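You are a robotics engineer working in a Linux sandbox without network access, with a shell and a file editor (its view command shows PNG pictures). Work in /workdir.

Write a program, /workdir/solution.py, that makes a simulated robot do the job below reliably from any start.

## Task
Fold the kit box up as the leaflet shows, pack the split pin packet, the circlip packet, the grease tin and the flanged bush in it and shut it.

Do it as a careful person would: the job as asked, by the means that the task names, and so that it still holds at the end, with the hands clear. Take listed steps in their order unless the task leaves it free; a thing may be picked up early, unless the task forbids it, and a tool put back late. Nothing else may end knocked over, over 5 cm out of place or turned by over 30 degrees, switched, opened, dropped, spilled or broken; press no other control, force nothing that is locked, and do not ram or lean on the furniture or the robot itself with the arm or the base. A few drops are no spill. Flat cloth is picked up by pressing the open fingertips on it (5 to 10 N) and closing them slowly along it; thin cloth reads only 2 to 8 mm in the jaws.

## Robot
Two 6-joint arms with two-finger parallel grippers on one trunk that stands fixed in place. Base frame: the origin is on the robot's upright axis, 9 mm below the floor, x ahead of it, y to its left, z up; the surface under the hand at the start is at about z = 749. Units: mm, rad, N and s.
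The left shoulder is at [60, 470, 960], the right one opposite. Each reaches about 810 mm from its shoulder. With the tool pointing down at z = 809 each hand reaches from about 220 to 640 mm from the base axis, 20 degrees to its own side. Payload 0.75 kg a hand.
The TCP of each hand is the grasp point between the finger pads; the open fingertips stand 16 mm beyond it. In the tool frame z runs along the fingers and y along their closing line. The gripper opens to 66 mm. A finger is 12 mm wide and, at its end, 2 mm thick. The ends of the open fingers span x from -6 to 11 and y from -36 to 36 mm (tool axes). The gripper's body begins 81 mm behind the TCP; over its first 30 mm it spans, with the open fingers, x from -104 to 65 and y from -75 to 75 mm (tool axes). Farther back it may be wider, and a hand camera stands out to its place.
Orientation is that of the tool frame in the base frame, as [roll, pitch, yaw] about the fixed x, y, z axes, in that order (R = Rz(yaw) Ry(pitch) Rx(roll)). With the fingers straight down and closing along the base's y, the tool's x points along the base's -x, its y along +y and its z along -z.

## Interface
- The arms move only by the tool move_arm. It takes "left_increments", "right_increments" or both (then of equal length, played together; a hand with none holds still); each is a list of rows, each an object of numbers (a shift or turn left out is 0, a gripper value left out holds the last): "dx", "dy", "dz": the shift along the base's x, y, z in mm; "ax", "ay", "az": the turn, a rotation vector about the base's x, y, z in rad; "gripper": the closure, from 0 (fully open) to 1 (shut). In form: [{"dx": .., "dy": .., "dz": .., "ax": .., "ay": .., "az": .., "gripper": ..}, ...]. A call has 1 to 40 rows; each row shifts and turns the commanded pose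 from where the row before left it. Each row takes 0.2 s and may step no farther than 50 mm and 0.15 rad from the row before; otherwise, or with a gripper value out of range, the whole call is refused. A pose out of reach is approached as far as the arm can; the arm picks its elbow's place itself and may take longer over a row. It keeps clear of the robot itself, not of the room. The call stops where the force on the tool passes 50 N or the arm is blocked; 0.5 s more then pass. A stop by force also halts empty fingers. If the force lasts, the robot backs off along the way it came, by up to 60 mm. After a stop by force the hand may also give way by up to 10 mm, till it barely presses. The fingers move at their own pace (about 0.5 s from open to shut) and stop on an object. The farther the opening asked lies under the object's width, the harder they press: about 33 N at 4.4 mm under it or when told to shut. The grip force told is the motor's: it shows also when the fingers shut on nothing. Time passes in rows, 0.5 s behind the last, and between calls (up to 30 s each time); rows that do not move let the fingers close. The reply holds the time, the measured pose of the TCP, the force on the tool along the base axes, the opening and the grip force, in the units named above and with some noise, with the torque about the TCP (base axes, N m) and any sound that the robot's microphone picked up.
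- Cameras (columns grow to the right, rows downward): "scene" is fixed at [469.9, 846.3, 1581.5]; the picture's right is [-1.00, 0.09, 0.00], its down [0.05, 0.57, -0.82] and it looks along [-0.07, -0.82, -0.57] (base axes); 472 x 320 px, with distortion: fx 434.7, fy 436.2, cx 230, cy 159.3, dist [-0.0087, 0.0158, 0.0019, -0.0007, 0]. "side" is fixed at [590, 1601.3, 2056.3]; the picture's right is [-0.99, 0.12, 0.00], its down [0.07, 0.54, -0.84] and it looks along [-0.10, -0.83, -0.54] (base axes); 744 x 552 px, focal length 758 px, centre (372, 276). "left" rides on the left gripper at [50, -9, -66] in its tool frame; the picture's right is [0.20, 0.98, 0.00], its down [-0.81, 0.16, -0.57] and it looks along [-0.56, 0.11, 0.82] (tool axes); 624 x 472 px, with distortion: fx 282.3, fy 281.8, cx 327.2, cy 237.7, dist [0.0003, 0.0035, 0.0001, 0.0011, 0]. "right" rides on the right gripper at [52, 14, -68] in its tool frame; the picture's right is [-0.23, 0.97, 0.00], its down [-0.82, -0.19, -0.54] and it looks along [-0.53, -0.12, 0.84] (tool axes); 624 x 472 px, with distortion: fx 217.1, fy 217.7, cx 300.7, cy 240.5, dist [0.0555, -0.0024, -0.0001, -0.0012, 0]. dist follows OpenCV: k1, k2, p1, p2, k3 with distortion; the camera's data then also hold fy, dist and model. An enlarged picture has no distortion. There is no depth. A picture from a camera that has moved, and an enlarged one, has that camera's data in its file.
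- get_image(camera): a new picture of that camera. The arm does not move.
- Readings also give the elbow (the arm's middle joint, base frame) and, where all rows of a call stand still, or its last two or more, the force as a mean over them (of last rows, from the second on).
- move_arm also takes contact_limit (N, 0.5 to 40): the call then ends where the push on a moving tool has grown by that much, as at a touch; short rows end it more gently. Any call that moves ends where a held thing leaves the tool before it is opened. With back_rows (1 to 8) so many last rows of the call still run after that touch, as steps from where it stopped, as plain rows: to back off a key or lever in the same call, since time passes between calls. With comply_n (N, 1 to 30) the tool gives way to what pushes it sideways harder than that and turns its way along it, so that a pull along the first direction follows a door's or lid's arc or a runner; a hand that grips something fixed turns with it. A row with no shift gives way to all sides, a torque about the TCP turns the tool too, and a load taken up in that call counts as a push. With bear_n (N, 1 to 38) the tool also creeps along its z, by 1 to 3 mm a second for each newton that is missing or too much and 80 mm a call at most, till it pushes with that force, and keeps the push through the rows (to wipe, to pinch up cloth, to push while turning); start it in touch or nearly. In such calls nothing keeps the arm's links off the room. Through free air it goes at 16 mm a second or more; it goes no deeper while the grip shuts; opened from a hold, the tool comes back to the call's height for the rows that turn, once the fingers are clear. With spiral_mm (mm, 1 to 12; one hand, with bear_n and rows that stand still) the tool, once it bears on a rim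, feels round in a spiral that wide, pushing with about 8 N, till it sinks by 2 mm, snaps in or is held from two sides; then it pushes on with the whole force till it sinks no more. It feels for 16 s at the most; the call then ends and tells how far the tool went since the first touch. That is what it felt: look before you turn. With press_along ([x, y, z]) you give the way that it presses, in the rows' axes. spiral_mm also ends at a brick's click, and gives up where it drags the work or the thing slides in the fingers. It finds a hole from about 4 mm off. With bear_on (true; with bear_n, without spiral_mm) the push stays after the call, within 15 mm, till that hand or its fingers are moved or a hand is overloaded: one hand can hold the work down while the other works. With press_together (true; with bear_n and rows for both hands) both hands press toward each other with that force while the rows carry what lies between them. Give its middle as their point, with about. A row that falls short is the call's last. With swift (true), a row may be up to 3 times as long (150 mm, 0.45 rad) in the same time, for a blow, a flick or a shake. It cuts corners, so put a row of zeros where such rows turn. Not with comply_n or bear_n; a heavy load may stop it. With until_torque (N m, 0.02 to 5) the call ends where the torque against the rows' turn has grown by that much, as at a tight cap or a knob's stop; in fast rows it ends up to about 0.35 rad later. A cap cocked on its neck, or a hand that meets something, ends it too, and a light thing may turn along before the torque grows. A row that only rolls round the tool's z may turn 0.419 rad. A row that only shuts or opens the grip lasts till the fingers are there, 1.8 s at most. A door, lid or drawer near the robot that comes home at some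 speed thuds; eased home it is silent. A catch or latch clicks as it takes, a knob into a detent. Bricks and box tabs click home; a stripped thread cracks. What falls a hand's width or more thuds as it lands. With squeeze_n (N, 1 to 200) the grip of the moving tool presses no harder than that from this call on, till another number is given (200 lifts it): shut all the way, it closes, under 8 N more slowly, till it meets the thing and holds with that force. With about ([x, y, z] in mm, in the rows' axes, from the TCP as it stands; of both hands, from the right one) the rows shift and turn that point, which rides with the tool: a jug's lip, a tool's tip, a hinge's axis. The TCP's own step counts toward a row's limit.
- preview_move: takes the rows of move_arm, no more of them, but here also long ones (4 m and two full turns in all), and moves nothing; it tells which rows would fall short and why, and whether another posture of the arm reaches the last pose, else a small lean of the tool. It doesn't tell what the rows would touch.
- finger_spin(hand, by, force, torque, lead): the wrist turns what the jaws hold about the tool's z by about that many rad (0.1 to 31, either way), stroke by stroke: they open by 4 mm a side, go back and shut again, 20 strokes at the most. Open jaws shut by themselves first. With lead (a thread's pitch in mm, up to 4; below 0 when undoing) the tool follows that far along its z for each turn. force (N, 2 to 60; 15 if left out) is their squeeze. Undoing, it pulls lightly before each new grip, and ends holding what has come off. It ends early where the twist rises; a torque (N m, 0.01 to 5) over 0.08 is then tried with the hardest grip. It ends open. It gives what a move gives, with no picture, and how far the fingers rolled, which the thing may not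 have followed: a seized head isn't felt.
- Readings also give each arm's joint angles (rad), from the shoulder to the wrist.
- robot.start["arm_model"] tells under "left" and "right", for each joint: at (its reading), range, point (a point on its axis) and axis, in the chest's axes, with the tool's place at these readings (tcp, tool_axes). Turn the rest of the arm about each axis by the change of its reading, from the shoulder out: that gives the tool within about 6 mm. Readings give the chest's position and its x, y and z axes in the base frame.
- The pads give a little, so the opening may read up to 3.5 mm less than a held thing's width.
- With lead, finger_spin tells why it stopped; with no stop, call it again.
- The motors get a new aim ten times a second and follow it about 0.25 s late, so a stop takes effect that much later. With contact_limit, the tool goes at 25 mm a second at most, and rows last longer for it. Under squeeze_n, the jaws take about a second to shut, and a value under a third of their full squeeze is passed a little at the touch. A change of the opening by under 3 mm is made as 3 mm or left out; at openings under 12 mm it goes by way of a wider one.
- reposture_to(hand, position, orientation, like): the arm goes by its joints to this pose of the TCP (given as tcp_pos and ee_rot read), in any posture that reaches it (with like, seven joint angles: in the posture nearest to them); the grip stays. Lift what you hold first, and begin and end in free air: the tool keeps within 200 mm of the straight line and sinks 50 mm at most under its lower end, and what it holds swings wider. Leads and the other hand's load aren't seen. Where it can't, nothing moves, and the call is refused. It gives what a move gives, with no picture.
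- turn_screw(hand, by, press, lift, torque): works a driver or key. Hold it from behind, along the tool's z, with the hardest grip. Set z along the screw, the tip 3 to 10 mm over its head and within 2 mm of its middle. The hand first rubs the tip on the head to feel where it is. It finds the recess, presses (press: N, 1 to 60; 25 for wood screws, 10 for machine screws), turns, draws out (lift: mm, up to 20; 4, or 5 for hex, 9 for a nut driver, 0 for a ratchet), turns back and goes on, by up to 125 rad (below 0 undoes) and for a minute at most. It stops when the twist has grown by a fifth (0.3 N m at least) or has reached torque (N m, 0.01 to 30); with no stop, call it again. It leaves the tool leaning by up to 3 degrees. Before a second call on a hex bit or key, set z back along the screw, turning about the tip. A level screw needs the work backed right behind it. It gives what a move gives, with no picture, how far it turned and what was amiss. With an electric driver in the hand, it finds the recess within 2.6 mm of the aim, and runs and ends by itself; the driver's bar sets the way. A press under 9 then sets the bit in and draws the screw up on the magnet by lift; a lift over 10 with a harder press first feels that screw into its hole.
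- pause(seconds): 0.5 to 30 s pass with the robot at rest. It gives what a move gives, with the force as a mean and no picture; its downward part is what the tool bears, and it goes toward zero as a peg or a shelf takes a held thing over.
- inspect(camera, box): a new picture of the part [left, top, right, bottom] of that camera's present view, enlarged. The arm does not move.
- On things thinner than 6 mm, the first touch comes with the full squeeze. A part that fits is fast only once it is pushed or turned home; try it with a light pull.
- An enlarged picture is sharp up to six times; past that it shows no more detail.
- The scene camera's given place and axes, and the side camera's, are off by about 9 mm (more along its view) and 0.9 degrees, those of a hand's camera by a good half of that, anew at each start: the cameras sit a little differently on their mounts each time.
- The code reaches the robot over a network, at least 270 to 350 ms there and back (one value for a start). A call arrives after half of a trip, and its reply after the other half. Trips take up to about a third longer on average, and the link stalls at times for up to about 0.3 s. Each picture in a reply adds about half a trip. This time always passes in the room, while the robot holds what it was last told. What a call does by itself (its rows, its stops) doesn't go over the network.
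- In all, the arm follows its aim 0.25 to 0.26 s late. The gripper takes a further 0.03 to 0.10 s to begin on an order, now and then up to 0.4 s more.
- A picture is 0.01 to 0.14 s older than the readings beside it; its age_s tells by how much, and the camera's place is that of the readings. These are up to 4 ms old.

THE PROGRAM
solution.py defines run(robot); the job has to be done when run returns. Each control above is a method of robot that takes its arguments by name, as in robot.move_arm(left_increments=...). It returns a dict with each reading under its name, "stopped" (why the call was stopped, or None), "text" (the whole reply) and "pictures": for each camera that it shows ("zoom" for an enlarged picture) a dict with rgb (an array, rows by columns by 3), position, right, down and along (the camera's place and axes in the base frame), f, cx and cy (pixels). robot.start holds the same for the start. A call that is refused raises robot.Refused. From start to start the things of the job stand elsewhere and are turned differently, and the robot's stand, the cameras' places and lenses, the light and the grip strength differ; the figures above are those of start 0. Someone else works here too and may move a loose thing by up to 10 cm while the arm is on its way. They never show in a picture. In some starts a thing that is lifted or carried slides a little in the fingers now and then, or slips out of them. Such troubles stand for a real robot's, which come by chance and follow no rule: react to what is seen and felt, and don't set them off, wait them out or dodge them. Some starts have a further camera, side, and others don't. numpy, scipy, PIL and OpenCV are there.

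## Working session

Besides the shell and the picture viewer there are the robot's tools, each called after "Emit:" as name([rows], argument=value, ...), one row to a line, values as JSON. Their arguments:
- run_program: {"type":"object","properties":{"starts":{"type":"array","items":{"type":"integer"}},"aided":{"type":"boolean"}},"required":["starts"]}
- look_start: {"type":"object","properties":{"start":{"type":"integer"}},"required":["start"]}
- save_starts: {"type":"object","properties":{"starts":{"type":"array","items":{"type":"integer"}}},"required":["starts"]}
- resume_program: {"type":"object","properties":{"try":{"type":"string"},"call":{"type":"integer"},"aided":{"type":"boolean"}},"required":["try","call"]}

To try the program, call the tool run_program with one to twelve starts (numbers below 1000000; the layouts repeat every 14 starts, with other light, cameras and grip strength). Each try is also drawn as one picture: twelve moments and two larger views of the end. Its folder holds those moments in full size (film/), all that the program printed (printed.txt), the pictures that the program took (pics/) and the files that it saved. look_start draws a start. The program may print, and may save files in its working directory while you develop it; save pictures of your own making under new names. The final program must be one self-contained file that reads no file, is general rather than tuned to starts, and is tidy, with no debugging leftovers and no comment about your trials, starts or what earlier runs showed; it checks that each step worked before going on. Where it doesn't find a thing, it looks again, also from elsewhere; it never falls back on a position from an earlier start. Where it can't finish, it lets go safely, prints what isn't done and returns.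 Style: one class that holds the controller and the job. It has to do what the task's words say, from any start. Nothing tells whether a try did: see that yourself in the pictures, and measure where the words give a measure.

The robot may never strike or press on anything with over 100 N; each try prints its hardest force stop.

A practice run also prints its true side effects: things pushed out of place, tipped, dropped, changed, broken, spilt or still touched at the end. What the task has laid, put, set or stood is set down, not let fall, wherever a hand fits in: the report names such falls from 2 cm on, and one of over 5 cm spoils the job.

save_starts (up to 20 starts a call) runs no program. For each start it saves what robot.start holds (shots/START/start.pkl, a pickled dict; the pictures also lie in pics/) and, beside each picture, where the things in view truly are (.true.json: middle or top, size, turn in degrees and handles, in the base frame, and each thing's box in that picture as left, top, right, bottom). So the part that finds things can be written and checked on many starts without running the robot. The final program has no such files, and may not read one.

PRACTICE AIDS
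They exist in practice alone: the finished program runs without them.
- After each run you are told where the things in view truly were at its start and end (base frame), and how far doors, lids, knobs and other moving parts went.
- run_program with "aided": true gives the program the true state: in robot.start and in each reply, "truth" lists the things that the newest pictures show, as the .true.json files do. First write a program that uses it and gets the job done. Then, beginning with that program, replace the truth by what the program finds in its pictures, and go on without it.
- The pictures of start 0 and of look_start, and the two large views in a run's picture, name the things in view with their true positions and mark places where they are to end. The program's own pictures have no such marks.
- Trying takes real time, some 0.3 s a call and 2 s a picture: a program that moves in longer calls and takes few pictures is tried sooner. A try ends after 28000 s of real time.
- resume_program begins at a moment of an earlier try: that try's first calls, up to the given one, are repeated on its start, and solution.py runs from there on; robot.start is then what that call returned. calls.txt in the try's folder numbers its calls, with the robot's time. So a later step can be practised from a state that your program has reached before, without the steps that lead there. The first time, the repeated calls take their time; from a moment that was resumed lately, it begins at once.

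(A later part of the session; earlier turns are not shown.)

```bash
cd /workdir; cat dev/core.py
```

```text
"""Folds the kit box, packs the four parts from the tray into it and shuts it."""
import contextlib
import copy
import itertools
import re

import cv2
import numpy as np
from scipy.ndimage import map_coordinates
from scipy.optimize import least_squares
from scipy.signal import fftconvolve
from scipy.spatial import ConvexHull
from scipy.spatial.transform import Rotation

inv, norm, rad = np.linalg.inv, np.linalg.norm, np.radians
deg = np.degrees  # dev
EX, EY, EZ = np.eye(3)


def rx(a):
    c, s = np.cos(a), np.sin(a)
    return np.array([[1, 0, 0], [0, c, -s], [0, s, c]])


def ry(a):
    c, s = np.cos(a), np.sin(a)
    return np.array([[c, 0, s], [0, 1, 0], [-s, 0, c]])


def rz(a):
    c, s = np.cos(a), np.sin(a)
    return np.array([[c, -s, 0], [s, c, 0], [0, 0, 1]])


def turn(vector):
    return cv2.Rodrigues(np.array(vector, float))[0]


def turn_of(matrix):
    return Rotation.from_matrix(matrix).as_rotvec()


def pose(rotation=None, place=(0, 0, 0)):
    frame = np.eye(4)
    frame[:3, 3] = place
    if rotation is not None:
        frame[:3, :3] = rotation
    return frame


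def put(frame, points):
    return np.asarray(points, float) @ frame[:3, :3].T + frame[:3, 3]


def unit(vector):
    vector = np.asarray(vector, float)
    return vector / np.maximum(norm(vector, axis=-1, keepdims=True), 1e-9)


def heading(frame):
    return np.arctan2(frame[1, 0], frame[0, 0])


def blend(first, second, share):
    swing = turn(share * turn_of(second[:3, :3] @ first[:3, :3].T))
    return pose(swing @ first[:3, :3], first[:3, 3] + share * (second[:3, 3] - first[:3, 3]))


def lattice(spans, step):
    axes = [np.linspace(low, high, int(np.ceil((high - low) / step)) + 1) for low, high in spans]
    return np.stack(np.meshgrid(*axes, indexing='ij'), -1).reshape(-1, len(spans))


def sample(image, pixels):
    return map_coordinates(image, [pixels[..., 1], pixels[..., 0]], order=1, mode='constant')


# The arms. Joint angles are mirrored for the left arm so that both share one model.
HANDS = {'left': -1, 'right': 1}
OTHER = {'left': 'right', 'right': 'left'}
UPPER_ARM, FOREARM, HAND = np.array([59.55, 0, 300]), 300.0, 199.8
LOW = np.array([-3.05, -1.81, 0.25, -3.05, -1.83, -3.05])
HIGH = np.array([3.05, 1.22, 3.10, 3.05, 2.19, 3.05])
GIVE = np.array([18, 4, 4, 40, 15, 40]) * 1e-3      # rad per N m
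TIP = pose(place=(4.2, 0, 16))                         # the fingertips in the tool frame
OPEN = 66.0
FINGER = np.array([(x, y, z) for z, xs, ys in (
    (16, (-2, 10), (0, 2)), (-32, (-18, 21), (3, 22)), (-50, (-25, 29), (5, 26)),
    (-62, (-25, 27), (5, 26)), (-80, (-20, 15), (5, 26))) for x in xs for y in ys], float)
FINGER_FACES = np.unique(ConvexHull(FINGER).equations.round(3), axis=0)
BLOCKS = np.array([((-38, 32), (-75, 75), (-112, -81)), ((-106, -30), (-25, 25), (-135, -84)),
                   ((-32, 32), (-38, 38), (-225, -110)), ((36, 68), (-32, 32), (-92, -56))], float)
BALL = 34 * np.r_[np.eye(3), -np.eye(3), unit(list(itertools.product((1, -1), repeat=3)))]
PLATFORM = lattice([(-200, 184), (-620, 620), (772, 838)], 2000)
SHELL = np.concatenate([lattice(block, 30) for block in BLOCKS])

# The blank, in its own frame: x to the right, y toward the lid, z up from the bench.
# Each panel: its parent, a point on its crease, the crease's axis and its outline.
CARD = 3.0
BENCH = 742.0                                          # a first guess; the cameras measure it


def both_halves(half):
    return half + [(-x, y) for x, y in reversed(half)]


PANELS = {
    'floor': (None, None, None, both_halves([(101.5, -71.5), (101.5, 71.5)])),
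    'front': ('floor', (0, -71.5), -EX, both_halves([(103, -120.7), (103, -77.5), (101.5, -71.5)])),
    'top': ('front', (0, -120.7), -EX, both_halves([(99, -127.7), (99, -120.7)])),
    'inner': ('top', (0, -127.7), -EX, both_halves(
        [(39, -174.8), (41, -177.7), (71, -177.7), (73, -174.8), (96.4, -174.8), (99, -127.7)])),
    'back': ('floor', (0, 71.5), EX, both_halves([(101.3, 71.5), (101.3, 120.7)])),
    'lid': ('back', (0, 120.7), EX, both_halves([(97, 120.7), (97, 254.2)])),
    'flap': ('lid', (0, 254.2), EX, both_halves([(92.4, 254.2), (80.3, 294.3)])),
}
for _s in (1, -1):
    for _name, _parent, _point, _axis, _outline in (
            ('side', 'floor', (101.5, 0), -_s * EY,
             [(101.5, -68.2), (150.7, -68.2), (150.7, 68.2), (101.5, 68.2)]),
            ('front ear', ('side', _s), (126.7, -68.2), -EX,
             [(104.5, -128.4), (138.8, -128.4), (148.7, -108.3), (148.7, -68.2), (104.5, -68.2)]),
            ('back ear', ('side', _s), (126.7, 68.2), EX,
             [(104.5, 68.2), (148.7, 68.2), (148.7, 104.3), (138.8, 124.5), (104.5, 124.5)]),
            ('wing', 'lid', (97, 187), -_s * EY,
             [(97, 126.8), (104.2, 128), (113.4, 133.7), (122.6, 144.1), (130.6, 157.1),
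              (137.8, 171.3), (137.8, 231.2), (97, 247.3)])):
        PANELS[_name, _s] = (_parent, (_s * _point[0], _point[1]), _axis,
                             [(_s * x, y) for x, y in _outline][::_s])
CREASES = [name for name in PANELS if name != 'floor']


def rim_points():
    """Points round each panel: its number, the place, the way out, and the number of the panel creased there."""
    for number, (name, panel) in enumerate(PANELS.items()):
        ring = np.pad(panel[3], ((0, 0), (0, 1)))
        for a, b in zip(ring, np.roll(ring, -1, 0)):
            length, way = norm(b - a), unit(b - a)
            out = np.cross(way, EZ)
            crease = sum(k for k, (parent, point, axis, _) in enumerate(PANELS.values())
                         if k and (parent == name or k == number) and abs(axis @ way) > .99 and abs((a[:2] - point) @ out[:2]) < 1)
            for along in np.linspace(2.5, length - 2.5, int(length / 5) + 1) if length > 8 else ():
                yield number, a + along * way, out, crease


RIMS = [np.array(column) for column in zip(*rim_points())]
BOUNDS = np.array([np.resize(ConvexHull(panel[3]).equations, (8, 3)) for panel in PANELS.values()])


class Core:
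    """Controller."""
    squeeze = 200
    dry = clicked = False

    def __init__(self, robot):
        self.robot = robot
        self.now = robot.start
        chest = np.array(robot.start['chest position'])
        self.shoulder = {h: chest + robot.start['arm_model'][h]['point'][1] for h in HANDS}
        self.zero = {h: np.zeros(6) for h in HANDS}          # true joint angles less the readings
        self.mount = {}                                      # each hand camera in its tool frame
        self.aim = {h: pose(place=8 * EZ) @ self.reading(h) for h in HANDS}      # the commanded pose
        self.drift = {h: np.zeros(6) for h in HANDS}         # the way each joint last moved
        self.push = {h: np.zeros(3) for h in HANDS}
        self.width = {h: self.now[h + '_gripper_width'] for h in HANDS}
        self.goal = {h: self.joints(h) for h in HANDS}
        self.lag, self.lag_spread = {}, {}
        for hand in HANDS:
            self.lag[hand] = np.r_[np.zeros(6), 2.5, 2, 6, 1.5, 3, 4, 2, 4, 2, 1.4, np.zeros(6)]
            spread = np.r_[3, 3, 4, 15, 15, 8, .5, .5, 5, 1, 2, 2, 1, 2, 1, .4, np.ones(6)]
            self.lag_spread[hand] = np.diag(spread ** 2)
            self.mount[hand] = inv(self.reading(hand)) @ self.lens_pose(robot.start['pictures'][hand])
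        self.fixed = {name: self.lens_pose(shot) for name, shot in robot.start['pictures'].items()
                      if name not in HANDS}
        self.lens = {name: {k: v for k, v in shot.items() if k != 'rgb'}
                     for name, shot in robot.start['pictures'].items()}
        self.rest = {'left': np.array([-.55, -.2, 1.85, 0, 1.45, 0]), 'right': np.array([.3, -.2, 1.85, 0, 1.45, 0])}
        self.box = None
        self.fold = dict.fromkeys(CREASES, 0.0)

    # ------------------------------------------------------------------ kinematics

    def chain(self, hand, q):
        """The joints' axes, a point on each axis, and the tool frame."""
        waist = rz(q[0])
        elbow = self.shoulder[hand] + waist @ ry(q[1]) @ UPPER_ARM
        fore = waist @ ry(q[1] + q[2]) @ rz(q[3])
        wrist = elbow + FOREARM * fore[:, 2]
        tool = fore @ ry(q[4]) @ rz(q[5])
        axes = np.array([EZ, waist[:, 1], waist[:, 1], fore[:, 2], fore[:, 1], tool[:, 2]])
        points = np.array([self.shoulder[hand]] * 2 + [elbow] + [wrist] * 3)
        return axes, points, pose(tool, wrist + HAND * tool[:, 2])

    def solve(self, hand, tool, near):
        """The joint angles nearest to `near` for a tool frame; out of reach, the stretched arm."""
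        wrist = tool[:3, 3] - HAND * tool[:3, 2] - self.shoulder[hand]
        upper, crank = norm(UPPER_ARM), np.arctan2(UPPER_ARM[0], UPPER_ARM[2])
        bend = np.arccos(np.clip((wrist @ wrist - upper ** 2 - FOREARM ** 2) / (2 * upper * FOREARM), -1, 1))
        lean = (np.arctan2(np.hypot(*wrist[:2]), wrist[2])
                - np.arctan2(FOREARM * np.sin(bend), upper + FOREARM * np.cos(bend)))
        waist = np.arctan2(wrist[1], wrist[0])
        m = (rz(waist) @ ry(lean + bend)).T @ tool[:3, :3]
        q = np.array([waist, lean - crank, bend + crank, np.arctan2(m[1, 2], m[0, 2]),
                      np.arccos(np.clip(m[2, 2], -1, 1)), np.arctan2(m[2, 1], -m[2, 0])])
        if near is None:
            return q
        flipped = q + [0, 0, 0, np.pi, -2 * q[4], np.pi]
        options = [near + (x - near + np.pi) % (2 * np.pi) - np.pi for x in (q, flipped)]
        return min(options, key=lambda x: np.abs(x - near).sum())

    def reading(self, hand):
        return pose(Rotation.from_euler('xyz', self.now[hand + '_ee_rot']).as_matrix(),
                    self.now[hand + '_tcp_pos'])

    def joints(self, hand):
        if self.dry:
            return self.goal[hand]
        s = HANDS[hand]
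        told = np.delete(self.now[hand + '_joint angles'], 2) * [s, 1, 1, s, 1, s]
        tool = self.reading(hand)
        axes, points, model = self.chain(hand, told)
        miss = np.r_[(tool[:3, 3] - model[:3, 3]) / .1, turn_of(tool[:3, :3] @ model[:3, :3].T) / 1e-3]
        slope = np.r_[np.cross(axes, model[:3, 3] - points).T / .1, axes.T / 1e-3]
        return told + np.linalg.solve(slope.T @ slope + np.eye(6) / 7e-4 ** 2, slope.T @ miss)

    def tip_at(self, hand, q):
        return self.chain(hand, q + self.zero[hand])[2] @ TIP

    def joints_for(self, hand, tip, near):
        zero = self.zero[hand]
        return self.solve(hand, tip @ inv(TIP), None if near is None else near + zero) - zero

    def tip(self, hand):
        """Where the fingertips truly are."""
        return self.tip_at(hand, self.joints(hand))

    def wanted(self, hand):
        """Where the fingertips were last sent."""
        return self.tip_at(hand, self.goal[hand])

    # ------------------------------------------------------------------ motion

    def lag_terms(self, hand, q, drift, relief=0):
        """Maps the lag model (aim offset, sag, friction, local rest) to each joint's lag in rad."""
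        axes, points, tool = self.chain(hand, q)
        weights = ((1, .79, .27 * points[1] + .73 * points[2]), (2, .73, .37 * points[2] + .63 * points[3]),
                   (5, .96, put(tool, (-15, 0, -106))))
        load = np.zeros(6)
        for last, mass, place in weights:
            load[:last + 1] += (np.cross(place - points, -9.81e-3 * mass * EZ) * axes).sum(1)[:last + 1]
        slope = np.r_[np.cross(axes, tool[:3, 3] - points).T * 1e-3, axes.T * .2]
        offset = np.linalg.solve(slope.T @ slope + 1e-4 * np.eye(6), slope.T) * [1, 1, 1, .2, .2, .2]
        return 1e-3 * np.c_[offset, np.diag(load)[:, [1, 2, 4]], -np.diag(drift),
                            -np.eye(6)[1] * drift * np.abs(load - relief), np.eye(6)]

    def learn_lag(self, hand, travel):
        """Kalman update of the lag model from an arm at rest in free air."""
        q = self.joints(hand)
        terms = self.lag_terms(hand, q, self.drift[hand])
        axes, points, tool = self.chain(hand, q)
        slope = np.r_[np.cross(axes, tool[:3, 3] - points).T / .6, axes.T / 4e-3]
        miss = slope @ (q - self.solve(hand, self.aim[hand], q) - terms @ self.lag[hand])
        terms = slope @ terms
        spread = self.lag_spread[hand]
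        spread[-6:, -6:] += np.diag([1, 2, 3, 2, 2, 2]) ** 2 * min(1, .1 + 3 * travel)
        gain = spread @ terms.T @ inv(terms @ spread @ terms.T + np.eye(6))
        self.lag[hand] = self.lag[hand] + gain @ miss
        self.lag_spread[hand] = spread - gain @ terms @ spread
        self.advance(hand, self.lag[hand][:6] * np.repeat((1, 1e-3), 3))
        self.lag[hand][:6] = 0

    def advance(self, hand, step):
        self.aim[hand] = pose(turn(step[3:]) @ self.aim[hand][:3, :3], self.aim[hand][:3, 3] + step[:3])

    def row(self, hand, q, push, width):
        """The rows that bring the joints to q, with the fingertips pushing as asked."""
        self.drift[hand] = np.clip(self.drift[hand] + (q - self.goal[hand]) / 8e-4, -1, 1)
        self.goal[hand], self.push[hand], self.width[hand] = q, push, width
        axes, points, tool = self.chain(hand, q)
        torque = np.cross(axes, (tool @ TIP)[:3, 3] - points) @ push * 1e-3
        order = q - self.lag_terms(hand, q, self.drift[hand], torque) @ self.lag[hand] + GIVE * torque
        aim, last = self.chain(hand, order)[2], self.aim[hand]
        step = np.r_[aim[:3, 3] - last[:3, 3], turn_of(aim[:3, :3] @ last[:3, :3].T)]
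        step /= max(1, norm(step[:3]) / 45, norm(step[3:]) / .14)
        self.advance(hand, step)
        row = dict(zip(('dx', 'dy', 'dz', 'ax', 'ay', 'az'), step.tolist()))
        return dict(row, gripper=float(np.clip(1 - width / OPEN, 0, 1)))

    def play(self, tracks, free=True):
        """Plays one list of (joints, push, width) for each hand, a row for each entry."""
        if self.dry:
            for hand, track in tracks.items():
                self.goal[hand], self.push[hand], self.width[hand] = track[-1]
            return
        before, length, done = dict(self.goal), max(map(len, tracks.values())), 0
        while done < length:
            count = -(-(length - done) // -(-(length - done) // 40))
            rows = {hand + '_increments': [self.row(hand, *track[min(done + k, len(track) - 1)]) for k in range(count)]
                    for hand, track in tracks.items()}
            self.now = self.robot.move_arm(**rows, squeeze_n=self.squeeze)
            self.clicked |= 'click' in self.now['text']
            fault = self.now['stopped']
            if fault:
                for hand in HANDS:
                    if self.push[hand].any():
                        tracks.setdefault(hand, [(self.goal[hand], self.push[hand], self.width[hand])])
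                    self.resume(hand)
                slip = re.search(r'row (\d+).*left the tool', fault)
                if not slip:
                    raise RuntimeError(f"a move was {fault.split(' (the')[0]}")
                print('  slip stop', slip[1])  # dev
< truncated lines 312-417 >
...s[camera]
            centre = put(inv(self.fixed[camera]), about)
            middle, reach = self.pixels(lens, centre), lens['f'] * radius / centre[2] * np.array([1.25, .85])
            size = 2 * np.array([lens['cx'], lens['cy']])
            frame = np.r_[np.clip(middle - reach, 0, size - 40), np.clip(middle + reach, 30, size - 10)]
            shot = dict(self.robot.inspect(camera=camera, box=[int(v) for v in frame])['pictures']['zoom'])
        shot['name'] = camera
        if camera in HANDS:
            shot['q'] = self.joints(camera)
            shot['pose'] = self.chain(camera, shot['q'] + self.zero[camera])[2] @ self.mount[camera]
        else:
            shot['pose'] = self.fixed[camera]
        image = shot['rgb'].astype('f4')
        shot['tan'] = cv2.GaussianBlur(image[..., 0] - image[..., 2], (0, 0), .8)
        shot['hue'] = cv2.GaussianBlur(shot['tan'] / (image.sum(2) + 60), (0, 0), 1.5)
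        shot['light'] = np.log(cv2.GaussianBlur(image.sum(2), (0, 0), .7) + 30)
        hidden, lumps = np.zeros(image.shape[:2], 'u1'), [PLATFORM] * (camera not in HANDS)
        for hand in HANDS:
            lumps += self.hulls(hand, self.joints(hand), self.now[hand + '_gripper_width'])[:2 if hand == camera else None]
        for lump in lumps:
            lump = put(inv(shot['pose']), lump)
            if lump[:, 2].max() > 20:
                lump[:, 2] = np.maximum(lump[:, 2], 3)
                corners = np.clip(self.pixels(shot, lump), -2e4, 2e4).astype('i4')
                cv2.fillConvexPoly(hidden, cv2.convexHull(corners), 1)
        hidden[[0, -1]] = hidden[:, [0, -1]] = 1
        shot['free'] = 1 - cv2.dilate(hidden, np.ones((9, 9))).astype('f4')
        return shot

    def seen_on(self, shot, layer, points):
        """A layer of a picture at points in the room, and whether they are in sight."""
        local = put(inv(shot['pose']), points)
        spots = self.pixels(shot, local)
        return sample(shot[layer], spots), (sample(shot['free'], spots) > .99) & (local[..., 2] > 0)

    def search(self, shots, layer, contrast, points, ways, spans, yaws, step, order=1, taken=()):
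        """The level pose at which a layer falls off most along `ways` at `points`, and the share that does.

        With order 2 a rise counts as much as a fall. `taken` lists places and radii that are left out."""
        xs, ys = (np.arange(low, high, step) for low, high in spans)
        fields = {}
        for level in np.unique(points[:, 2]):
            grid = np.stack(np.meshgrid(xs, ys, level, indexing='ij'), -1)[:, :, 0]
            total, count = 0, 0
            for shot in shots:
                view, sight = self.seen_on(shot, layer, grid)
                sight = cv2.erode(sight.astype('u1'), np.ones((5, 5)))
                slope = -np.tensordot([1, 1j], np.gradient(cv2.GaussianBlur(view, (0, 0), .8)), 1)
                total, count = total + sight * (slope / np.hypot(np.abs(slope), contrast)) ** order, count + sight
            fields[level] = total / np.maximum(count, len(shots) ** .5)
        size, best = int(norm(points[:, :2], axis=1).max() / step) + 1, (-1, None)
        for yaw in yaws:
            cells = size - np.rint((points @ rz(yaw).T)[:, :2] / step).astype(int)
            weights = np.conj((ways @ rz(yaw).T)[:, :2] @ [1, 1j]) ** order / len(points)
            score = 0
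            for level, field in fields.items():
                kernel, own = np.zeros((2 * size + 1,) * 2, complex), points[:, 2] == level
                np.add.at(kernel, tuple(cells[own].T), weights[own])
                score = score + fftconvolve(field, kernel, 'same').real
            for place, radius in taken:
                score[np.hypot(xs[:, None] - place[0], ys - place[1]) < radius] = -1
            if score.max() > best[0]:
                i, j = np.unravel_index(score.argmax(), score.shape)
                best = score.max(), pose(rz(yaw), (xs[i], ys[j], 0))
        return best

    # ------------------------------------------------------------------ the card in pictures

    @staticmethod
    def frames(fold):
        """Takes each panel from the flat blank to its folded place."""
        frames = {'floor': np.eye(4)}
        for name in CREASES:
            parent, point, axis, _ = PANELS[name]
            swing, point = turn(axis * rad(fold[name])), np.array([*point, CARD / 2])
            frames[name] = frames[parent] @ pose(swing, point - swing @ point)
        return frames

    @staticmethod
    def hits(frames, eye, points):
        """How far along each ray from the eye (1 at its point) the card is first met."""
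        back = inv(list(frames.values()))[:, :3].astype('f4')
        start, rays = back @ np.r_[eye, 1][:, None].astype('f4'), back[..., :3] @ (points - eye).T.astype('f4')
        share = (np.clip(start[:, 2:], 0, CARD) - start[:, 2:]) / (rays[:, 2:] + 1e-9)
        bounds = BOUNDS.astype('f4')
        inside = (bounds[..., :2] @ (start + share * rays)[:, :2] < .5 - bounds[..., 2:]).all(1)
        return np.where(inside & (share[:, 0] > 0), share[:, 0], np.inf).min(0)

    def rims(self, shot, box, fold, skip=1):
        """Where a face of the card should be seen to end: panel, flat point, way out, and if no card lies behind."""
        frames, eye = self.frames(fold), put(inv(box), shot['pose'][:3, 3])
        owner, flat, outward, crease = (column[::skip] for column in RIMS)
        sight = (inv(list(frames.values())) @ np.r_[eye, 1])[owner, :3] - flat
        flat, far = flat + CARD * (sight[:, 2:] > 0) * EZ, norm(sight, axis=1)
        local = put(inv(shot['pose']) @ box, self.folded(frames, owner, flat))
        keep = (np.abs(sight[:, 2]) > .15 * far) & (local[:, 2] > .48 * far) & (np.r_[90, list(fold.values())][crease] > 15)
        cut = (crease == 0) & (CARD * (sight * outward).sum(1) * shot['f'] > 1.5 * far ** 2)
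        owner, flat, outward, far, cut = owner[keep], flat[keep], outward[keep], far[keep], cut[keep]
        probes = np.concatenate([self.folded(frames, owner, flat + way * outward) for way in (-2, 0, 3, 7)])
        behind = (self.hits(frames, eye, probes).reshape(4, -1) - 1) * far
        alone = np.isinf(behind[2:]).all(0)
        keep = (behind[:2] > -2).all(0) & (cut | (behind[2:] > 10).all(0))
        return owner[keep], flat[keep], outward[keep], alone[keep]

    @staticmethod
    def folded(frames, owner, flat):
        stack = np.array(list(frames.values()))[owner]
        return np.einsum('nij,nj->ni', stack[:, :3, :3], flat) + stack[:, :3, 3]

    def match(self, shot, box, fold, reach, skip=1):
        """Looks across each expected rim, `reach` pixels either way, for the end of the face's colour."""
        owner, flat, outward, _ = self.rims(shot, box, fold, skip)
        frames, view = self.frames(fold), inv(shot['pose']) @ box
        spot, ahead, beyond = self.pixels(shot, put(view, [self.folded(frames, owner, flat + way)
                                                           for way in (0, outward @ rz(np.pi / 2), outward)]))
        across = unit((ahead - spot)[:, ::-1] * [1, -1])
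        across *= np.sign((across * (beyond - spot)).sum(1))[:, None]
        steps = np.arange(-reach - 1, reach + 1.1, .5)
        line = spot[:, None] + across[:, None] * steps[:, None]
        tan, light, free = (sample(shot[layer], line) for layer in ('tan', 'light', 'free'))
        shade = np.abs(light[:, :-2] - light[:, 2:])
        fall = np.maximum(tan[:, :-2] - tan[:, 2:], 10 * shade / np.hypot(shade, .12)) * (free[:, 1:-1] > .99)
        peak = (fall * (1 - .5 * (steps[1:-1] / (reach + 1)) ** 2))[:, 1:-1].argmax(1) + 1
        a, b, c = (fall[np.arange(len(spot)), peak + k] for k in (-1, 0, 1))
        shift = steps[peak + 1] + np.clip(.25 * (a - c) / np.minimum(a - 2 * b + c, -1e-6), -.5, .5)
        sought = sample(shot['free'], spot) > .99
        found = sought & (b > 3) & (b >= a) & (b >= c)
        return dict(owner=owner[found], flat=flat[found], across=across[found], sought=owner[sought], strength=b[found],
                    spot=(spot + across * shift[:, None])[found])

    def misses(self, shot, found, view, frames):
        """How many pixels each matched rim lies from where a model puts it."""
        model = self.pixels(shot, put(view, self.folded(frames, found['owner'], found['flat'])))
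        return ((model - found['spot']) * found['across']).sum(1)

    def align(self, shot, slack):
        """The camera's pose from the flat blank, starting up to `slack` rad off."""
        _, flat, outward, _ = self.rims(shot, self.box, self.fold, 2)
        view, frames = inv(shot['pose']) @ self.box, self.frames(self.fold)
        grid = np.arange(-slack, slack + 1e-6, 4 / shot['f'])
        swings = Rotation.from_rotvec(list(itertools.product(grid, grid, np.linspace(-.6, .6, 5) * slack))).as_matrix()
        inner, outer = (self.pixels(shot, put(view, flat + d * outward) @ swings.transpose(0, 2, 1)) for d in (-4, 4))
        score = (np.clip(sample(shot['hue'], inner) - sample(shot['hue'], outer), -.06, .06)
                 * sample(shot['free'], inner) * sample(shot['free'], outer)).sum(1)
        shot['pose'] = shot['pose'] @ pose(swings[score.argmax()].T)
        for reach in (10, 5, 3, 2):
            found, start = self.match(shot, self.box, self.fold, reach), shot['pose']

            def moved(x):
                return start @ pose(turn(x[:3] / 200), x[3:])
            fit = least_squares(lambda x: np.r_[self.misses(shot, found, inv(moved(x)) @ self.box, frames), x * .03],
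                                np.zeros(6), loss='cauchy', f_scale=reach / 5)
            shot['pose'] = moved(fit.x)
        shot['weight'] = np.linalg.cholesky(inv(.4 * inv(fit.jac.T @ fit.jac + 1e-4 * np.eye(6)) + .1 * np.eye(6))).T
        good = (np.abs(fit.fun[:-6]) < .8).sum()
        return good > 50 and good > (.6 if shot['name'] in HANDS else .5) * len(found['sought'])

    # ------------------------------------------------------------------ calibration

    def find_blank(self):
        """The flat blank's rough pose, from whichever camera shows it best."""
        _, flat, outward, _ = self.rims(dict(pose=pose(rx(np.pi), (0, 0, 5e3)), f=1), np.eye(4), self.fold)
        for waist in (None, .5, .9, .2):
            if waist is not None:
                self.swing('right', np.array([waist, -.2, 1.5, 0, 1.75, 0]))
            finds = []
            for camera in ('right', *self.fixed):
                shot = self.shoot(camera)
                finds.append((*self.search([shot], 'hue', .01, flat * [1, 1, 0] + BENCH * EZ, outward,
                                           ((-100, 900), (-750, 500)), rad(np.arange(0, 360, 4)), 8), shot))
            for share, place, shot in sorted(finds, key=lambda find: -find[0]):
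                self.box = place @ pose(place=BENCH * EZ)
                if share > .25 and self.align(shot, .06):
                    print('blank', shot['name'], round(share, 2))  # dev
                    return
        raise RuntimeError('the blank is not to be seen')

    def viewpoints(self, hand, count):
        """Postures that look at the blank and between them pin down the joints' zero errors."""
        random, middle = np.random.default_rng(0), put(self.box, (0, 40, 0))
        bearing = np.arctan2(*(middle - self.shoulder[hand])[1::-1])
        options = []
        for _ in range(4000):
            lean = turn((random.uniform(-.7, .7), random.uniform(-.9, .35), 0))
            tool = rz(bearing) @ lean @ rz(random.uniform(-1.7, 1.7)) @ ry(np.pi)
            sight = tool @ self.mount[hand][:3, :3] @ unit((0, -.35, 1))
            place = middle - sight * random.uniform(200, 340) - tool @ self.mount[hand][:3, 3]
            q = self.solve(hand, pose(tool, place), None)
            wrist = place - HAND * tool[:, 2]
            if (q[1] < 1.1 and .55 < q[2] < 2.9 and .45 < q[4] < 2 and abs(q[3]) < 1.3 and abs(q[5]) < 2 and sight[2] < -.6
                    and place[2] > middle[2] + 110 and min(place[0], wrist[0]) > 260
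                    and put(inv(self.box), wrist)[1] < 200):
                axes, points, frame = self.chain(hand, q)
                eye = put(frame, self.mount[hand][:3, 3])
                axes, points = np.r_[axes, tool.T, [EZ]], np.r_[points, [eye] * 3, [middle]]
                slope = np.c_[np.r_[np.cross(axes, eye - points).T, 200 * axes.T] * .03,
                              np.r_[np.c_[tool, np.eye(3)], np.zeros((3, 6))] * 5]
                options.append((q, slope.T @ slope))
                if len(options) == 150:
                    break
        known, chosen = np.eye(16), []
        for _ in range(min(count, len(options))):
            q, gain = options.pop(int(np.argmax([np.linalg.slogdet(known + gain)[1] for _, gain in options])))
            known = known + gain
            chosen.append(q)
        return sorted(chosen, key=lambda q: q[5])

    def calibrate(self):
        """Finds the joints' zero errors, the cameras' seats and the blank's pose in one fit."""
        told, rough, views, shots = dict(self.mount), self.box, [], []
        spread = np.r_[np.tile([.03, .015, .02, .05, .05, .05, .008, .008, .008, 4, 4, 4], 2), .1, 30, 30, 20]

        def unpack(x):
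            x = x * spread
            for k, hand in enumerate(HANDS):
                own = x[12 * k:12 * k + 12]
                self.zero[hand], self.mount[hand] = own[:6], told[hand] @ pose(turn(own[6:9]), own[9:])
            self.box = rough @ pose(rz(x[24]), x[25:])

        def errors(x):
            unpack(x)
            parts = [x]
            for hand, q, seen, weight in views:
                gap = inv(self.box @ seen) @ self.chain(hand, q + self.zero[hand])[2] @ self.mount[hand]
                parts.append(weight @ np.r_[200 * turn_of(gap[:3, :3]), gap[:3, 3]])
            return np.concatenate(parts)

        x = np.zeros(len(spread))
        for hand in ('right', 'left'):
            for q in self.viewpoints(hand, 9):
                self.swing(hand, q, width=OPEN)
                self.wait(.5)
                shot = self.shoot(hand)
                shots.append(shot)
                if self.align(shot, np.interp(sum(view[0] == hand for view in views), (0, 1, 3, 4), (.22, .14, .14, .05))):
                    views.append((hand, shot['q'], inv(self.box) @ shot['pose'], shot['weight']))
                    x = least_squares(errors, x, loss='soft_l1', f_scale=2, max_nfev=15).x
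                    unpack(x)
            self.swing(hand, self.rest[hand])
            if sum(view[0] == hand for view in views) < 4:
                raise RuntimeError(f'the {hand} camera has too few views of the blank')
        misfits = norm(errors(x)[len(x):].reshape(-1, 6), axis=1)
        print('calibration', len(views), np.round(misfits, 1), np.abs(x).max().round(1))  # dev
        if np.percentile(misfits, 80) > 8 or misfits[-1] > 15 or np.abs(x).max() > 6:
            raise RuntimeError('the views of the blank do not agree')
        return shots
```

```bash
cd /workdir; sed -n 1,460p dev/job.py
```

```text
from see import *

RIGHT, LEFT = 'right', 'left'
FRONT = ('front', 'top', 'inner')
NOTHING = np.zeros((0, 3))
HOOK = 44
LOCKED = {'front': 90, 'top': 86, 'inner': 94, ('side', 1): 89, ('side', -1): 89, ('front ear', 1): 90, ('front ear', -1): 90}
PINCHED = {'front': 90, 'top': 68, 'inner': 111, ('front ear', 1): 90, ('front ear', -1): 90}
KNACKS = (-2.3, 10, 1.08, 4), (-2.1, 8, 1.35, 7), (-2.8, 14, 1.35, 7), (-1.9, 6, 1.2, 5)      # lean, squeeze, push, pull
SLOTS = (0, 32), (0, -23), (-54, 5), (54, 5)
INSIDE = 'box', 'heap'


def ray(angle):
    return np.array([np.cos(rad(angle)), 0, np.sin(rad(angle))])


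def held(point, lean=0, flip=1, slant=0):
    """Fingertips at a point, closing along x, leaning toward x and slanting toward y (degrees)."""
    return pose(ry(rad(lean)) @ rx(rad(-slant)) @ np.c_[flip * EY, flip * EX, -EZ], point)


def raised(tip, height):
    return pose(place=(0, 0, height)) @ tip


def backed(tip, way):
    return tip @ pose(place=(0, 0, -way))


def ranked(*choices):
    """All combinations of the choices, each a dict of value and cost, the cheapest first."""
    return sorted(((sum(c[v] for c, v in zip(choices, values)), values) for values in itertools.product(*choices)),
                  key=lambda entry: entry[0])


def costs(values, rate=0, best=0):
    return {value: rate * abs(value - best) if rate else 0 for value in values}


FLIPS, ALONG_SIDE = costs((1, -1)), costs((-45, -20, 0, 20, 45), .05)


class Job(See):
    things = np.zeros((0, 3))
    spare, attempt, squared, taken = 18, 0, (), None

    def crease(self, name, along=0, fold=None):
        """A frame on a crease: x runs out over the flat panel, z stands on its parent's inner face."""
        parent, point, axis, _ = PANELS[name]
        out = np.cross(EZ, axis)
        return (self.box @ self.frames({**self.fold, **(fold or {})})[parent]
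                @ pose(np.c_[out, -axis, EZ], np.r_[point, CARD / 2] + along * np.abs(axis)))

    def pointing(self, hand, place, lean, swivel, roll):
        """The tool's axes when it leans toward its own shoulder, or `swivel` degrees off that way."""
        bearing = np.arctan2(*(self.shoulder[hand] - place)[1::-1]) + rad(swivel)
        return rz(bearing) @ ry(rad(lean)) @ rz(rad(roll - swivel)) @ rx(np.pi)

    # ------------------------------------------------------------------ room

    def arm_cloud(self, hand, q=None, width=None):
        _, points, tool = self.chain(hand, (self.goal[hand] if q is None else q) + self.zero[hand])
        finger = FINGER + (self.width[hand] if width is None else width) / 2 * EY
        return np.concatenate([put(tool, np.r_[SHELL, finger, finger * [1, -1, 1]]),
                               *(spot + BALL for spot in np.linspace(points[2], points[3], 8))])

    def card_cloud(self, without=(), fold=None):
        frames = self.frames({**self.fold, **(fold or {})})
        cloud = np.concatenate([
            put(frames[name], lattice([*zip(np.min(panel[3], 0), np.max(panel[3], 0)), (1.5, 1.5)], 12))
            for name, panel in PANELS.items() if name not in without])
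        return put(self.box, cloud[cloud[:, 2] > 9])

    def room(self, hand, q, width, rigid, card):
        """What an arm's posture has to spare, in about mm, and what limits it."""
        rooms = dict(limits=60 * min(*(q - LOW), *(HIGH - q)) - 2, wrist=60 * (q[4] - .15))
        if min(rooms.values()) > -1:
            _, points, tool = self.chain(hand, q + self.zero[hand])
            finger = FINGER + width / 2 * EY
            shell = put(tool, np.concatenate([SHELL, finger, finger * [1, -1, 1]]))
            height = shell[:, 2] - self.box[2, 3]
            rooms.update(platform=np.maximum(shell[:, 0] - 185, shell[:, 2] - 845).min(),
                         bench=min(2 * (height[:len(SHELL)].min() - 3), 10 * (height.min() + 4)))
        rooms = {name: min(value, 4 * value) for name, value in rooms.items()}
        for name, cloud, margin in (('thing', rigid, 8), ('card', card, -3)):
            if len(cloud) and min(rooms.values()) > -4:
                way = unit(points[3] - points[2])
                along = np.clip((cloud - points[2]) @ way, 0, FOREARM)
                gap = norm(cloud - points[2] - along[:, None] * way, axis=1).min() - 34
                local = (cloud - tool[:3, 3]) @ tool[:3, :3]
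                local = local[(np.abs(local - (-19, 0, -105)) < (115, 105, 150)).all(1)]
                if len(local):
                    outside = np.maximum(BLOCKS[:, None, :, 0] - local, local - BLOCKS[:, None, :, 1])
                    local[:, 1] = np.abs(local[:, 1]) - width / 2
                    gap = min(gap, (norm(np.maximum(outside, 0), axis=2) + np.minimum(outside.max(2), 0)).min(),
                              (local @ FINGER_FACES[:, :3].T + FINGER_FACES[:, 3]).max(1).min())
                rooms[name] = gap - margin
        return min((value, name) for name, value in rooms.items())

    def mind_platform(self, folds):
        """The card's points on its way through these folds, which must stay clear of the robot's platform."""
        sweep = np.concatenate([self.card_cloud(fold=fold) for fold in folds])
        gap = sweep[:, 0].min() - PLATFORM[:, 0].max() + 6
        if gap < -4:
            raise RuntimeError('the card would meet the platform')
        self.spare = min(self.spare, gap)
        return sweep

    def check_grip(self, hand, low, high):
        if not self.dry and not low < self.now[hand + '_gripper_width'] < high:
            raise RuntimeError(f'the {hand} hand has no hold')

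    def postures(self, hand, tips, q=None):
        for tip in tips:
            q = self.joints_for(hand, tip, q)
            yield q

    def choose(self, hand, path, options, width=OPEN, rigid=None, card=(), need=-4):
        """The option whose path has the most room for its cost; `rigid` may hold a cloud for each of its poses."""
        rigid = self.arm_cloud(OTHER[hand]) if rigid is None else rigid
        clouds = [np.r_[self.things, cloud] for cloud in (rigid if isinstance(rigid, list) else [rigid])]
        if self.attempt:
            extras = np.random.default_rng(self.attempt).uniform(0, 2, len(options))
            options = sorted(((cost + extra, option) for (cost, option), extra in zip(options, extras)), key=lambda entry: entry[0])
        best, found = -np.inf, None
        why = {}  # dev
        for cost, option in options:
            least = (18, '')
            if least[0] - cost <= best:
                break
            for q, cloud in zip(self.postures(hand, path(*option)), itertools.cycle(clouds)):
                least = min(least, self.room(hand, q, width, cloud, card))
                if least[0] <= max(best + cost, need):
                    why[least[1]] = why.get(least[1], 0) + 1  # dev
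                    break
            else:
                best, found, tightest = least[0] - cost, option, least
        if found is None:
            self.note(why)
            raise RuntimeError(f'the {hand} hand has no room')
        self.note('choose', hand[0], found, tightest[1], round(tightest[0]))
        self.spare = min(self.spare, tightest[0])
        return found

    def reach(self, hand, tip, width, height=40):
        """Goes up, across and down to a fingertip pose, clear of everything."""
        rigid, card = np.r_[self.things, self.arm_cloud(OTHER[hand])], self.card_cloud()
        here, last = self.wanted(hand), self.joints_for(hand, tip, None)
        best, tips, rigid = -np.inf, None, np.r_[rigid, card]
        for cost, (level, detour) in ranked(costs((70, 100, 140, 190, 250), .017), costs((0, .5, 1), 4)):
            if 12 - cost <= best:
                break
            level += self.box[2, 3]
            up, over = raised(here, max(level - here[2, 3], 0)), raised(tip, max(level - tip[2, 3], height))
            a, b = self.joints_for(hand, up, self.goal[hand]), self.joints_for(hand, over, last)
            shares = np.linspace(0, 1, 13)[:, None]
            across = a + shares * (b - a) + 4 * detour * shares * (1 - shares) * (self.rest[hand] - (a + b) / 2)
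            least = min(12, *(self.room(hand, q, OPEN, rigid, ())[0] for q in across))
            if least > -5 and least - cost > best:
                best, tips = least - cost, [up] + [self.tip_at(hand, q) for q in across[1:]]
        if tips is None:
            raise RuntimeError(f'the {hand} hand has no free way')
        self.move(hand, *tips, speed=170, push=(0, 0, 0), width=(self.width[hand], width))
        self.move(hand, tip, speed=70)
        self.settle(hand)

    def away(self, hand):
        self.reach(hand, self.tip_at(hand, self.rest[hand]), self.width[hand], 0)

    def lift(self, hand, height=60):
        self.move(hand, raised(self.wanted(hand), 4), speed=20, push=(0, 0, 0), free=False)
        self.withdraw(hand, raised(self.wanted(hand), height))

    def swept(self, hand, tips, width):
        return np.concatenate([self.arm_cloud(hand, q, width) for q in self.postures(hand, tips)])

    def stand(self, hand, spots, width, rigid=None, card=None):
        """Where the fingertips can stand on the flat card: open, they stand level; shut, not so flat that they dig in."""
        def path(spot, lean, swivel, roll):
            place = put(self.box, (*spot, CARD))
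            axes = self.pointing(hand, place, lean, swivel, roll + swivel)
            tip = pose(axes, place + (5 * abs(axes[2, 0]) + 2 * abs(axes[2, 1])) * EZ)
            return [tip, raised(tip, 35), raised(tip, 70)]
        options = ranked(spots, costs((0, 15, 25, 35, 45, 55), .1), costs(range(-90, 91, 30), .02),
                         costs((0, 180) if width else (-135, -90, -45, 0, 45, 90, 135), .01))
        options = [(cost, way) for cost, way in options if np.tan(rad(way[1])) * abs(np.sin(rad(way[3]))) < .72]
        return path(*self.choose(hand, path, options, width, rigid, self.card_cloud() if card is None else card))[0]

    def press(self, hand, tip, width, force=14):
        self.reach(hand, raised(tip, 6), width)
        self.move(hand, tip, speed=15, push=(0, 0, -force))
        self.ease(hand)

    def ease(self, hand, most=33):
        if not self.dry and self.now[hand + '_force'][2] > most + 2:
            self.move(hand, push=self.push[hand] * most / self.now[hand + '_force'][2])

    def shift(self, target):
        spots = {(x, y): norm((x, y - 40)) / 20 for x in (-40, 0, 40) for y in (0, 40, 95, 150)}
        tip = self.stand(RIGHT, spots, OPEN)
        end = target @ inv(self.box) @ tip
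        self.press(RIGHT, tip, OPEN)
        way = unit(end[:3, 3] - tip[:3, 3])
        self.move(RIGHT, push=4 * way - 14 * EZ)
        self.move(RIGHT, end, speed=30)
        self.tell('dragged', RIGHT)
        self.move(RIGHT, pose(place=(self.tip(RIGHT) - end)[:3, 3] * [1, 1, 0]) @ end, speed=30, push=-14 * EZ)
        self.lift(RIGHT)
        self.look(place=target)

    # ------------------------------------------------------------------ flat panels

    def span(self, name, foot, lean, width, flip, along, slant):
        """One fingertip stands on a panel's parent; the other lies farther out, raised by the lean."""
        low = CARD / 2 + 5 * abs(np.sin(rad(slant))) * np.cos(rad(lean)) + 2 * np.sin(rad(max(lean, 0)))
        return self.crease(name, along) @ held(np.array([foot, 0, low]) + width / 2 * ray(lean), -lean, flip, slant)

    def catch(self, name, length, foot, way):
        """Stands astride a flat panel and takes its edge off the bench; the inner finger has to bear on the card."""
        lean, squeeze, weight, pull = KNACKS[self.attempt % len(KNACKS)]
        downs = [self.span(name, foot, share * lean, length - foot, *way) for share in (1, .74, .48)]
        self.squeeze = 200
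        self.reach(RIGHT, raised(downs[0], 5), OPEN)
        for down in downs:
            if self.pressing(RIGHT):
                self.move(RIGHT, raised(down, 6), speed=20, push=(0, 0, 0), free=False)
                self.move(RIGHT, width=OPEN, free=False)
            self.move(RIGHT, down, speed=10, push=-12 * EZ)
            self.tell('down', RIGHT)
            self.move(RIGHT, width=length - foot - 2)
            self.move(RIGHT, push=-np.clip(42 - self.now['right_force'][2], 12, 24) * EZ)
            self.tell('caught', RIGHT)
            if self.dry or self.now['right_grasp_force'] > 1.5:
                break
        self.ease(RIGHT, 30)
        push, self.squeeze = weight * self.push[RIGHT] - pull * self.crease(name)[:3, 0], squeeze
        self.move(RIGHT, self.span(name, foot, 2, length - foot, *way), speed=4, push=push, width=length)
        self.tell('raised', RIGHT)
        return push

    def prise(self, name, length, alongs, top=36):
        """Raises a flat panel by its edge: one finger stands on its parent, the other draws the edge in."""
        foot = length - 58

        def path(*way):
            return [self.span(name, foot, lean, 58 + foot * lean / 90, *way) for lean in np.linspace(0, top, 6)]
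        way = self.choose(RIGHT, path, ranked(FLIPS, alongs, costs(range(-20, 21, 10), .2)), card=self.card_cloud([name]))
        tips, push, raised_by = path(*way), self.catch(name, length, foot, way), 0
        for self.squeeze, part, most in ((self.squeeze, tips[1:3], 40), (self.squeeze, tips[3:4], 30), (min(self.squeeze, 8), tips[4:], 26)):
            self.move(RIGHT, *part, speed=12, push=push * min(1, most / norm(push)), width=length)
            self.tell('prised', RIGHT)
            raised_by += 7.7 * (self.dry or self.now['right_grasp_force'] > 2.5)
        back = [self.span(name, foot, lean, OPEN - 2, *way) for lean in (*np.linspace(top, 20, 4), 0)]
        self.move(RIGHT, push=-8 * EZ)
        self.move(RIGHT, tips[-1], back[0], speed=7, width=(length - foot / 2, OPEN), push=-3 * EZ)
        self.move(RIGHT, *back[1:-1], speed=30)
        self.move(RIGHT, raised(back[-2], 8), speed=20, push=(0, 0, 0))
        self.move(RIGHT, raised(back[-1], 50))
        self.look({name: raised_by})

    def undercut(self, name, length, alongs):
        """Raises a panel too slippery to prise: its edge rides up the outer finger, then the inner one presses its parent down."""
        stages = ((8, -.8, 5, 0, 8), (0, -.8, 5, 0, 8), (0, 10, 3, 0, 8), (0, 10, 3, 22, 8), (-3, 30, 24, 22, 0),
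                  (-17, 15, 3, 0, 0), (-20, 1.5, 0, 0, 0), (-14, 6, 0, 0, 0), (6, 12, 0, 0, 0))

        def path(flip, along, side):
            return [self.crease(name, along) @ pose(rz(-side * rad(twist)), (length + x, 0, z)) @ held(-OPEN / 2 * ray(-lean), lean, flip, side * slant)
                    for x, z, lean, slant, twist in stages]
        tips = path(*self.choose(RIGHT, path, ranked(FLIPS, alongs, FLIPS), card=self.card_cloud([name])))
        inward = -self.crease(name)[:3, 0]
        self.press(RIGHT, tips[0], OPEN, 3)
        self.move(RIGHT, tips[1], speed=10, push=8 * inward - 4 * EZ)
        self.move(RIGHT, *tips[2:5], speed=25, push=np.outer((8, 8, 5.5), inward))
        self.tell('undercut', RIGHT)
        self.move(RIGHT, *tips[5:7], speed=25, push=3 * inward - np.outer((3, 12), EZ))
        self.tell('undercut', RIGHT)
        self.move(RIGHT, *tips[7:], speed=20, push=np.zeros((2, 3)), free=False)
        self.lift(RIGHT)
        self.look({name: 23})

    def bend(self, name, length, final, alongs, then=()):
        """Takes a half raised panel by its faces and turns it about its crease."""
        angle = self.fold[name]
        depth = min(17, length * np.sin(rad(angle)) - 3)

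        def closing(now, flip, along, slant, lean):
            skew = rad(90 - now - lean)
            width = depth * np.tan(skew) + CARD / np.cos(skew)
            point = length * ray(now) - depth * ray(90 - lean) - (width / 2 - 1) * ray(-lean)
            return self.crease(name, along) @ held(point, lean, flip, slant), width

        def turning(fold, flip, along, slant):
            return self.crease(name, along, fold) @ held((length - depth) * ray(fold[name]), 90 - fold[name], flip, slant)

        def path(*way):
            folds = [{name: now} for now in np.linspace(90 - way[3], final, 7)] + list(then)
            return [closing(angle, *way)[0]] + [turning(fold, *way[:3]) for fold in folds]
        way = self.choose(RIGHT, path, ranked(FLIPS, alongs, costs(range(-30, 31, 10), .2), costs((10, 5, 0), .2, 10)), 20,
                          card=self.card_cloud([key for key, panel in PANELS.items() if name in (key, panel[0])]))
        tips, widths = zip(*[closing(now, *way) for now in np.linspace(angle, 90 - way[3], 6)])
        self.squeeze = 30
        self.reach(RIGHT, tips[0], min(widths[0] + 20, OPEN))
        self.move(RIGHT, width=0, free=False)
        self.move(RIGHT, *tips[:2], speed=8, free=False)
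        self.move(RIGHT, *tips[2:], speed=15, free=False)
        self.tell('pinched', RIGHT)
        self.check_grip(RIGHT, .9, 9)
        self.move(RIGHT, *path(*way)[2:8], speed=20, free=False)
        self.tell('bent', RIGHT)
        return way[:3], length - depth

    def let_back(self, name, way, radius):
        flip, along, slant = way
        tips = [self.crease(name, along) @ held(radius * ray(now), 90 - now, flip, slant) for now in np.linspace(132, 78, 5)]
        self.wait(4)
        self.move(RIGHT, *tips, speed=25, free=False)
        self.move(RIGHT, width=30, free=False)
        self.withdraw(RIGHT, backed(self.wanted(RIGHT), 45))
        self.look({name: 78})

    def overfold(self, name, alongs, foot, stages, seconds):
        """One finger stands on a panel's parent, the other bends the panel so far that it will spring back to square."""
        widths = [width for _, width in stages]

        def path(*way):
            return [self.span(name, foot, *stage, *way) for stage in stages]
        tips = path(*self.choose(RIGHT, path, ranked(FLIPS, alongs, costs(range(-20, 21, 10), .2)), 20, card=self.card_cloud([name])))
        self.squeeze = 200
        self.press(RIGHT, tips[0], OPEN, 16)
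        self.tell('stood', RIGHT)
        self.move(RIGHT, *tips, speed=10, width=widths)
        self.wait(seconds)
        self.tell('flat', RIGHT)
        self.move(RIGHT, *tips[::-1], speed=20, width=widths[::-1], push=-8 * EZ)
        self.lift(RIGHT, 70)

    def raise_side(self, name):
        self.mind_platform([{name: 25}, {name: 138}])
        self.clear(LEFT)
        if self.fold[name] < 15:
            self.prise(name, 49.2, ALONG_SIDE)
        if 15 <= self.fold[name] <= 67:
            self.let_back(name, *self.bend(name, 49.2, 138, ALONG_SIDE))

    def square_side(self, name):
        """Sets a raised side upright; its ears give way outward meanwhile."""
        self.mind_platform([{name: 90}, {name: 138}])
        self.clear(LEFT)
        self.overfold(name, ALONG_SIDE, -40, ((16, OPEN), (29, 55), (35, 43), (36, 32), (35, 24), (26, 21)), 4)
        self.squared = {*self.squared, name}
        self.look({name: 88, ('front ear', name[1]): -15, ('back ear', name[1]): -15})

    # ------------------------------------------------------------------ one hand holds, one pushes

    def pressing(self, hand):
        return self.push[hand][2] < -5

    def clear(self, hand):
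        if self.pressing(hand):
            self.lift(hand)
        if np.abs(self.goal[hand] - self.rest[hand]).max() > .05:
            self.away(hand)

    def pair(self, hand, path, options, width, rigid, card, partner):
        """A way for one hand, and what `partner` chooses for the other beside it."""
        spare, plans = self.spare, []
        while len(plans) < 6 and all(plan[0] < 8 for plan in plans):
            self.spare, way = 18, None
            try:
                way = self.choose(hand, path, options, width, rigid, card)
                other = partner([self.arm_cloud(hand, q, width) for q in self.postures(hand, path(*way))])
                plans.append((self.spare, way, other))
            except RuntimeError:
                plans += [(-np.inf, None, None)] * (2 if way else 6)
            options = [option for option in options if option[1] != way]
        least, way, other = max(plans, key=lambda plan: plan[0])
        self.spare = min(spare, least)
        if way is None:
            raise RuntimeError('the hands have no room')
        return way, other

    def team_up(self, hand, path, options, width, spots, moving, folds, stance=0, later=NOTHING):
        """Chooses a way for one hand, and sets the other on the card where it is out of that way."""
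        holder, card = OTHER[hand], self.card_cloud(moving)
        sweep = self.mind_platform(folds)
        if self.pressing(holder) and self.room(holder, self.goal[holder], stance, (), sweep)[0] > 0:
            with contextlib.suppress(RuntimeError):
                return self.choose(hand, path, options, width, None, card, 5)
        way, stand = self.pair(hand, path, options, width, later, card,
                               lambda clouds: self.stand(holder, spots, stance, np.concatenate(clouds), sweep))
        self.clear(hand)
        if self.pressing(holder):
            self.lift(holder)
        self.press(holder, stand, stance, 25 if stance else 14)
        return way

    def fold_ear(self, name):
        side, start = ('side', name[1]), max(self.fold[name], self.fold[name] / 3)
        folds = [{name: angle, side: np.interp(angle, (0, 90), (min(self.fold[side] + 6, 88), 87))}
                 for angle in np.linspace(start, 138, 9)]

        def path(flip, radius, slant):
            tips = [self.crease(name, 4 * name[1], fold) @ pose(ry(-rad(fold[name]))) for fold in folds]
            up = np.sign(tips[0][2, 1])
            grip = pose(rz(up * rad(slant)) @ np.c_[flip * up * EX, flip * EZ, -up * EY], radius * EX)
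            tips = [tip @ grip for tip in tips]
            return [raised(tips[0], 50)] + tips + [raised(tips[5], 50)]
        corner = self.crease(name)[:3, 3]
        spots = {(x, y): max(0, 220 - norm(put(self.box, (x, y, 0)) - corner)) / 40
                 for x in (-80, -40, 0, 40, 80) for y in (-160, -100, -40, 30)}
        options = ranked(FLIPS, costs((40, 32), .3, 40), costs((0, 10, 20, 30), .12))
        tips = path(*self.team_up(RIGHT, path, options, 20, spots, [name, side], folds[::2]))[1:-1]
        self.squeeze = 30
        self.reach(RIGHT, tips[0], 40 - min(start, 0))
        self.move(RIGHT, width=0, free=False)
        self.check_grip(RIGHT, .9, 9)
        self.move(RIGHT, *tips[1:], speed=35, free=False)
        self.tell('ear', RIGHT)
        self.wait(4)
        self.move(RIGHT, *tips[-2:4:-1], speed=35, free=False)
        self.move(RIGHT, width=30, free=False)
        self.withdraw(RIGHT, raised(self.wanted(RIGHT), 50))
        self.look({name: 80})

    def follow(self, tip):
        """Takes the box to have slid back or forth as far as the right hand stands off this pose."""
        self.box = self.box @ pose(place=EY * (self.box[:3, 1] @ (self.tip(RIGHT) - tip)[:3, 3]))

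    def start_front(self):
        """Creases the front wall's top first: the right hand prises the edge up, the left sweeps it over."""
        points = 49.2 * EX + [(95, 0, 50), (59, 0, 9), (40, 0, 7), (31, 0, 20), (22, 0, 33), 41 * ray(64), 42 * ray(74)]

        def sweep(along, lean, slant, twist):
            return [self.crease('front', along) @ pose(rz(rad(twist)), point) @ held(-15 * ray(-lean), lean, 1, slant) for point in points]

        def hold(*way):
            return [self.span('top', -6, lean, width, *way) for lean, width in ((0, 60), (10, 59.4), (19, 58.8), (21, OPEN), (36, OPEN))]

        def partner(clouds):
            options = ranked(costs((-85, -60), .05, -85), costs((30, 40, 45, 50, 55), .2, 40), costs(range(-40, 21, 10), .1),
                             costs(range(-45, 16, 15), .1))
            return self.choose(LEFT, sweep, options, 30, [np.concatenate(clouds[::2]), *[np.r_[clouds[2], clouds[4]]] * 2, *clouds[4:] * 4], card)
        card = self.card_cloud(FRONT)
        self.mind_platform([{'top': 25, 'inner': 10}])
        options = ranked(FLIPS, costs((0, 25), .08, 25), costs(range(-10, 21, 10), .15))
        right, left = self.pair(RIGHT, hold, options, OPEN, NOTHING, card, partner)
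        self.clear(RIGHT)
        if self.pressing(LEFT):
            self.lift(LEFT)
        self.reach(LEFT, sweep(*left)[0], 30, 0)
        if self.fold['top'] > 15:
            self.press(RIGHT, hold(*right)[4], OPEN, 16)
            self.move(LEFT, sweep(*left)[1], speed=40, free=False)
        else:
            push = self.catch('top', 54.1, -6, right)
            self.squeeze = min(self.squeeze, 11)
            self.move(RIGHT, *hold(*right)[1:3], speed=15, push=push, width=54)
            self.tell('prised', RIGHT)
            if not self.dry and self.now['right_grasp_force'] < 2.5 and self.fold['top'] + self.fold['inner'] < 10:
```

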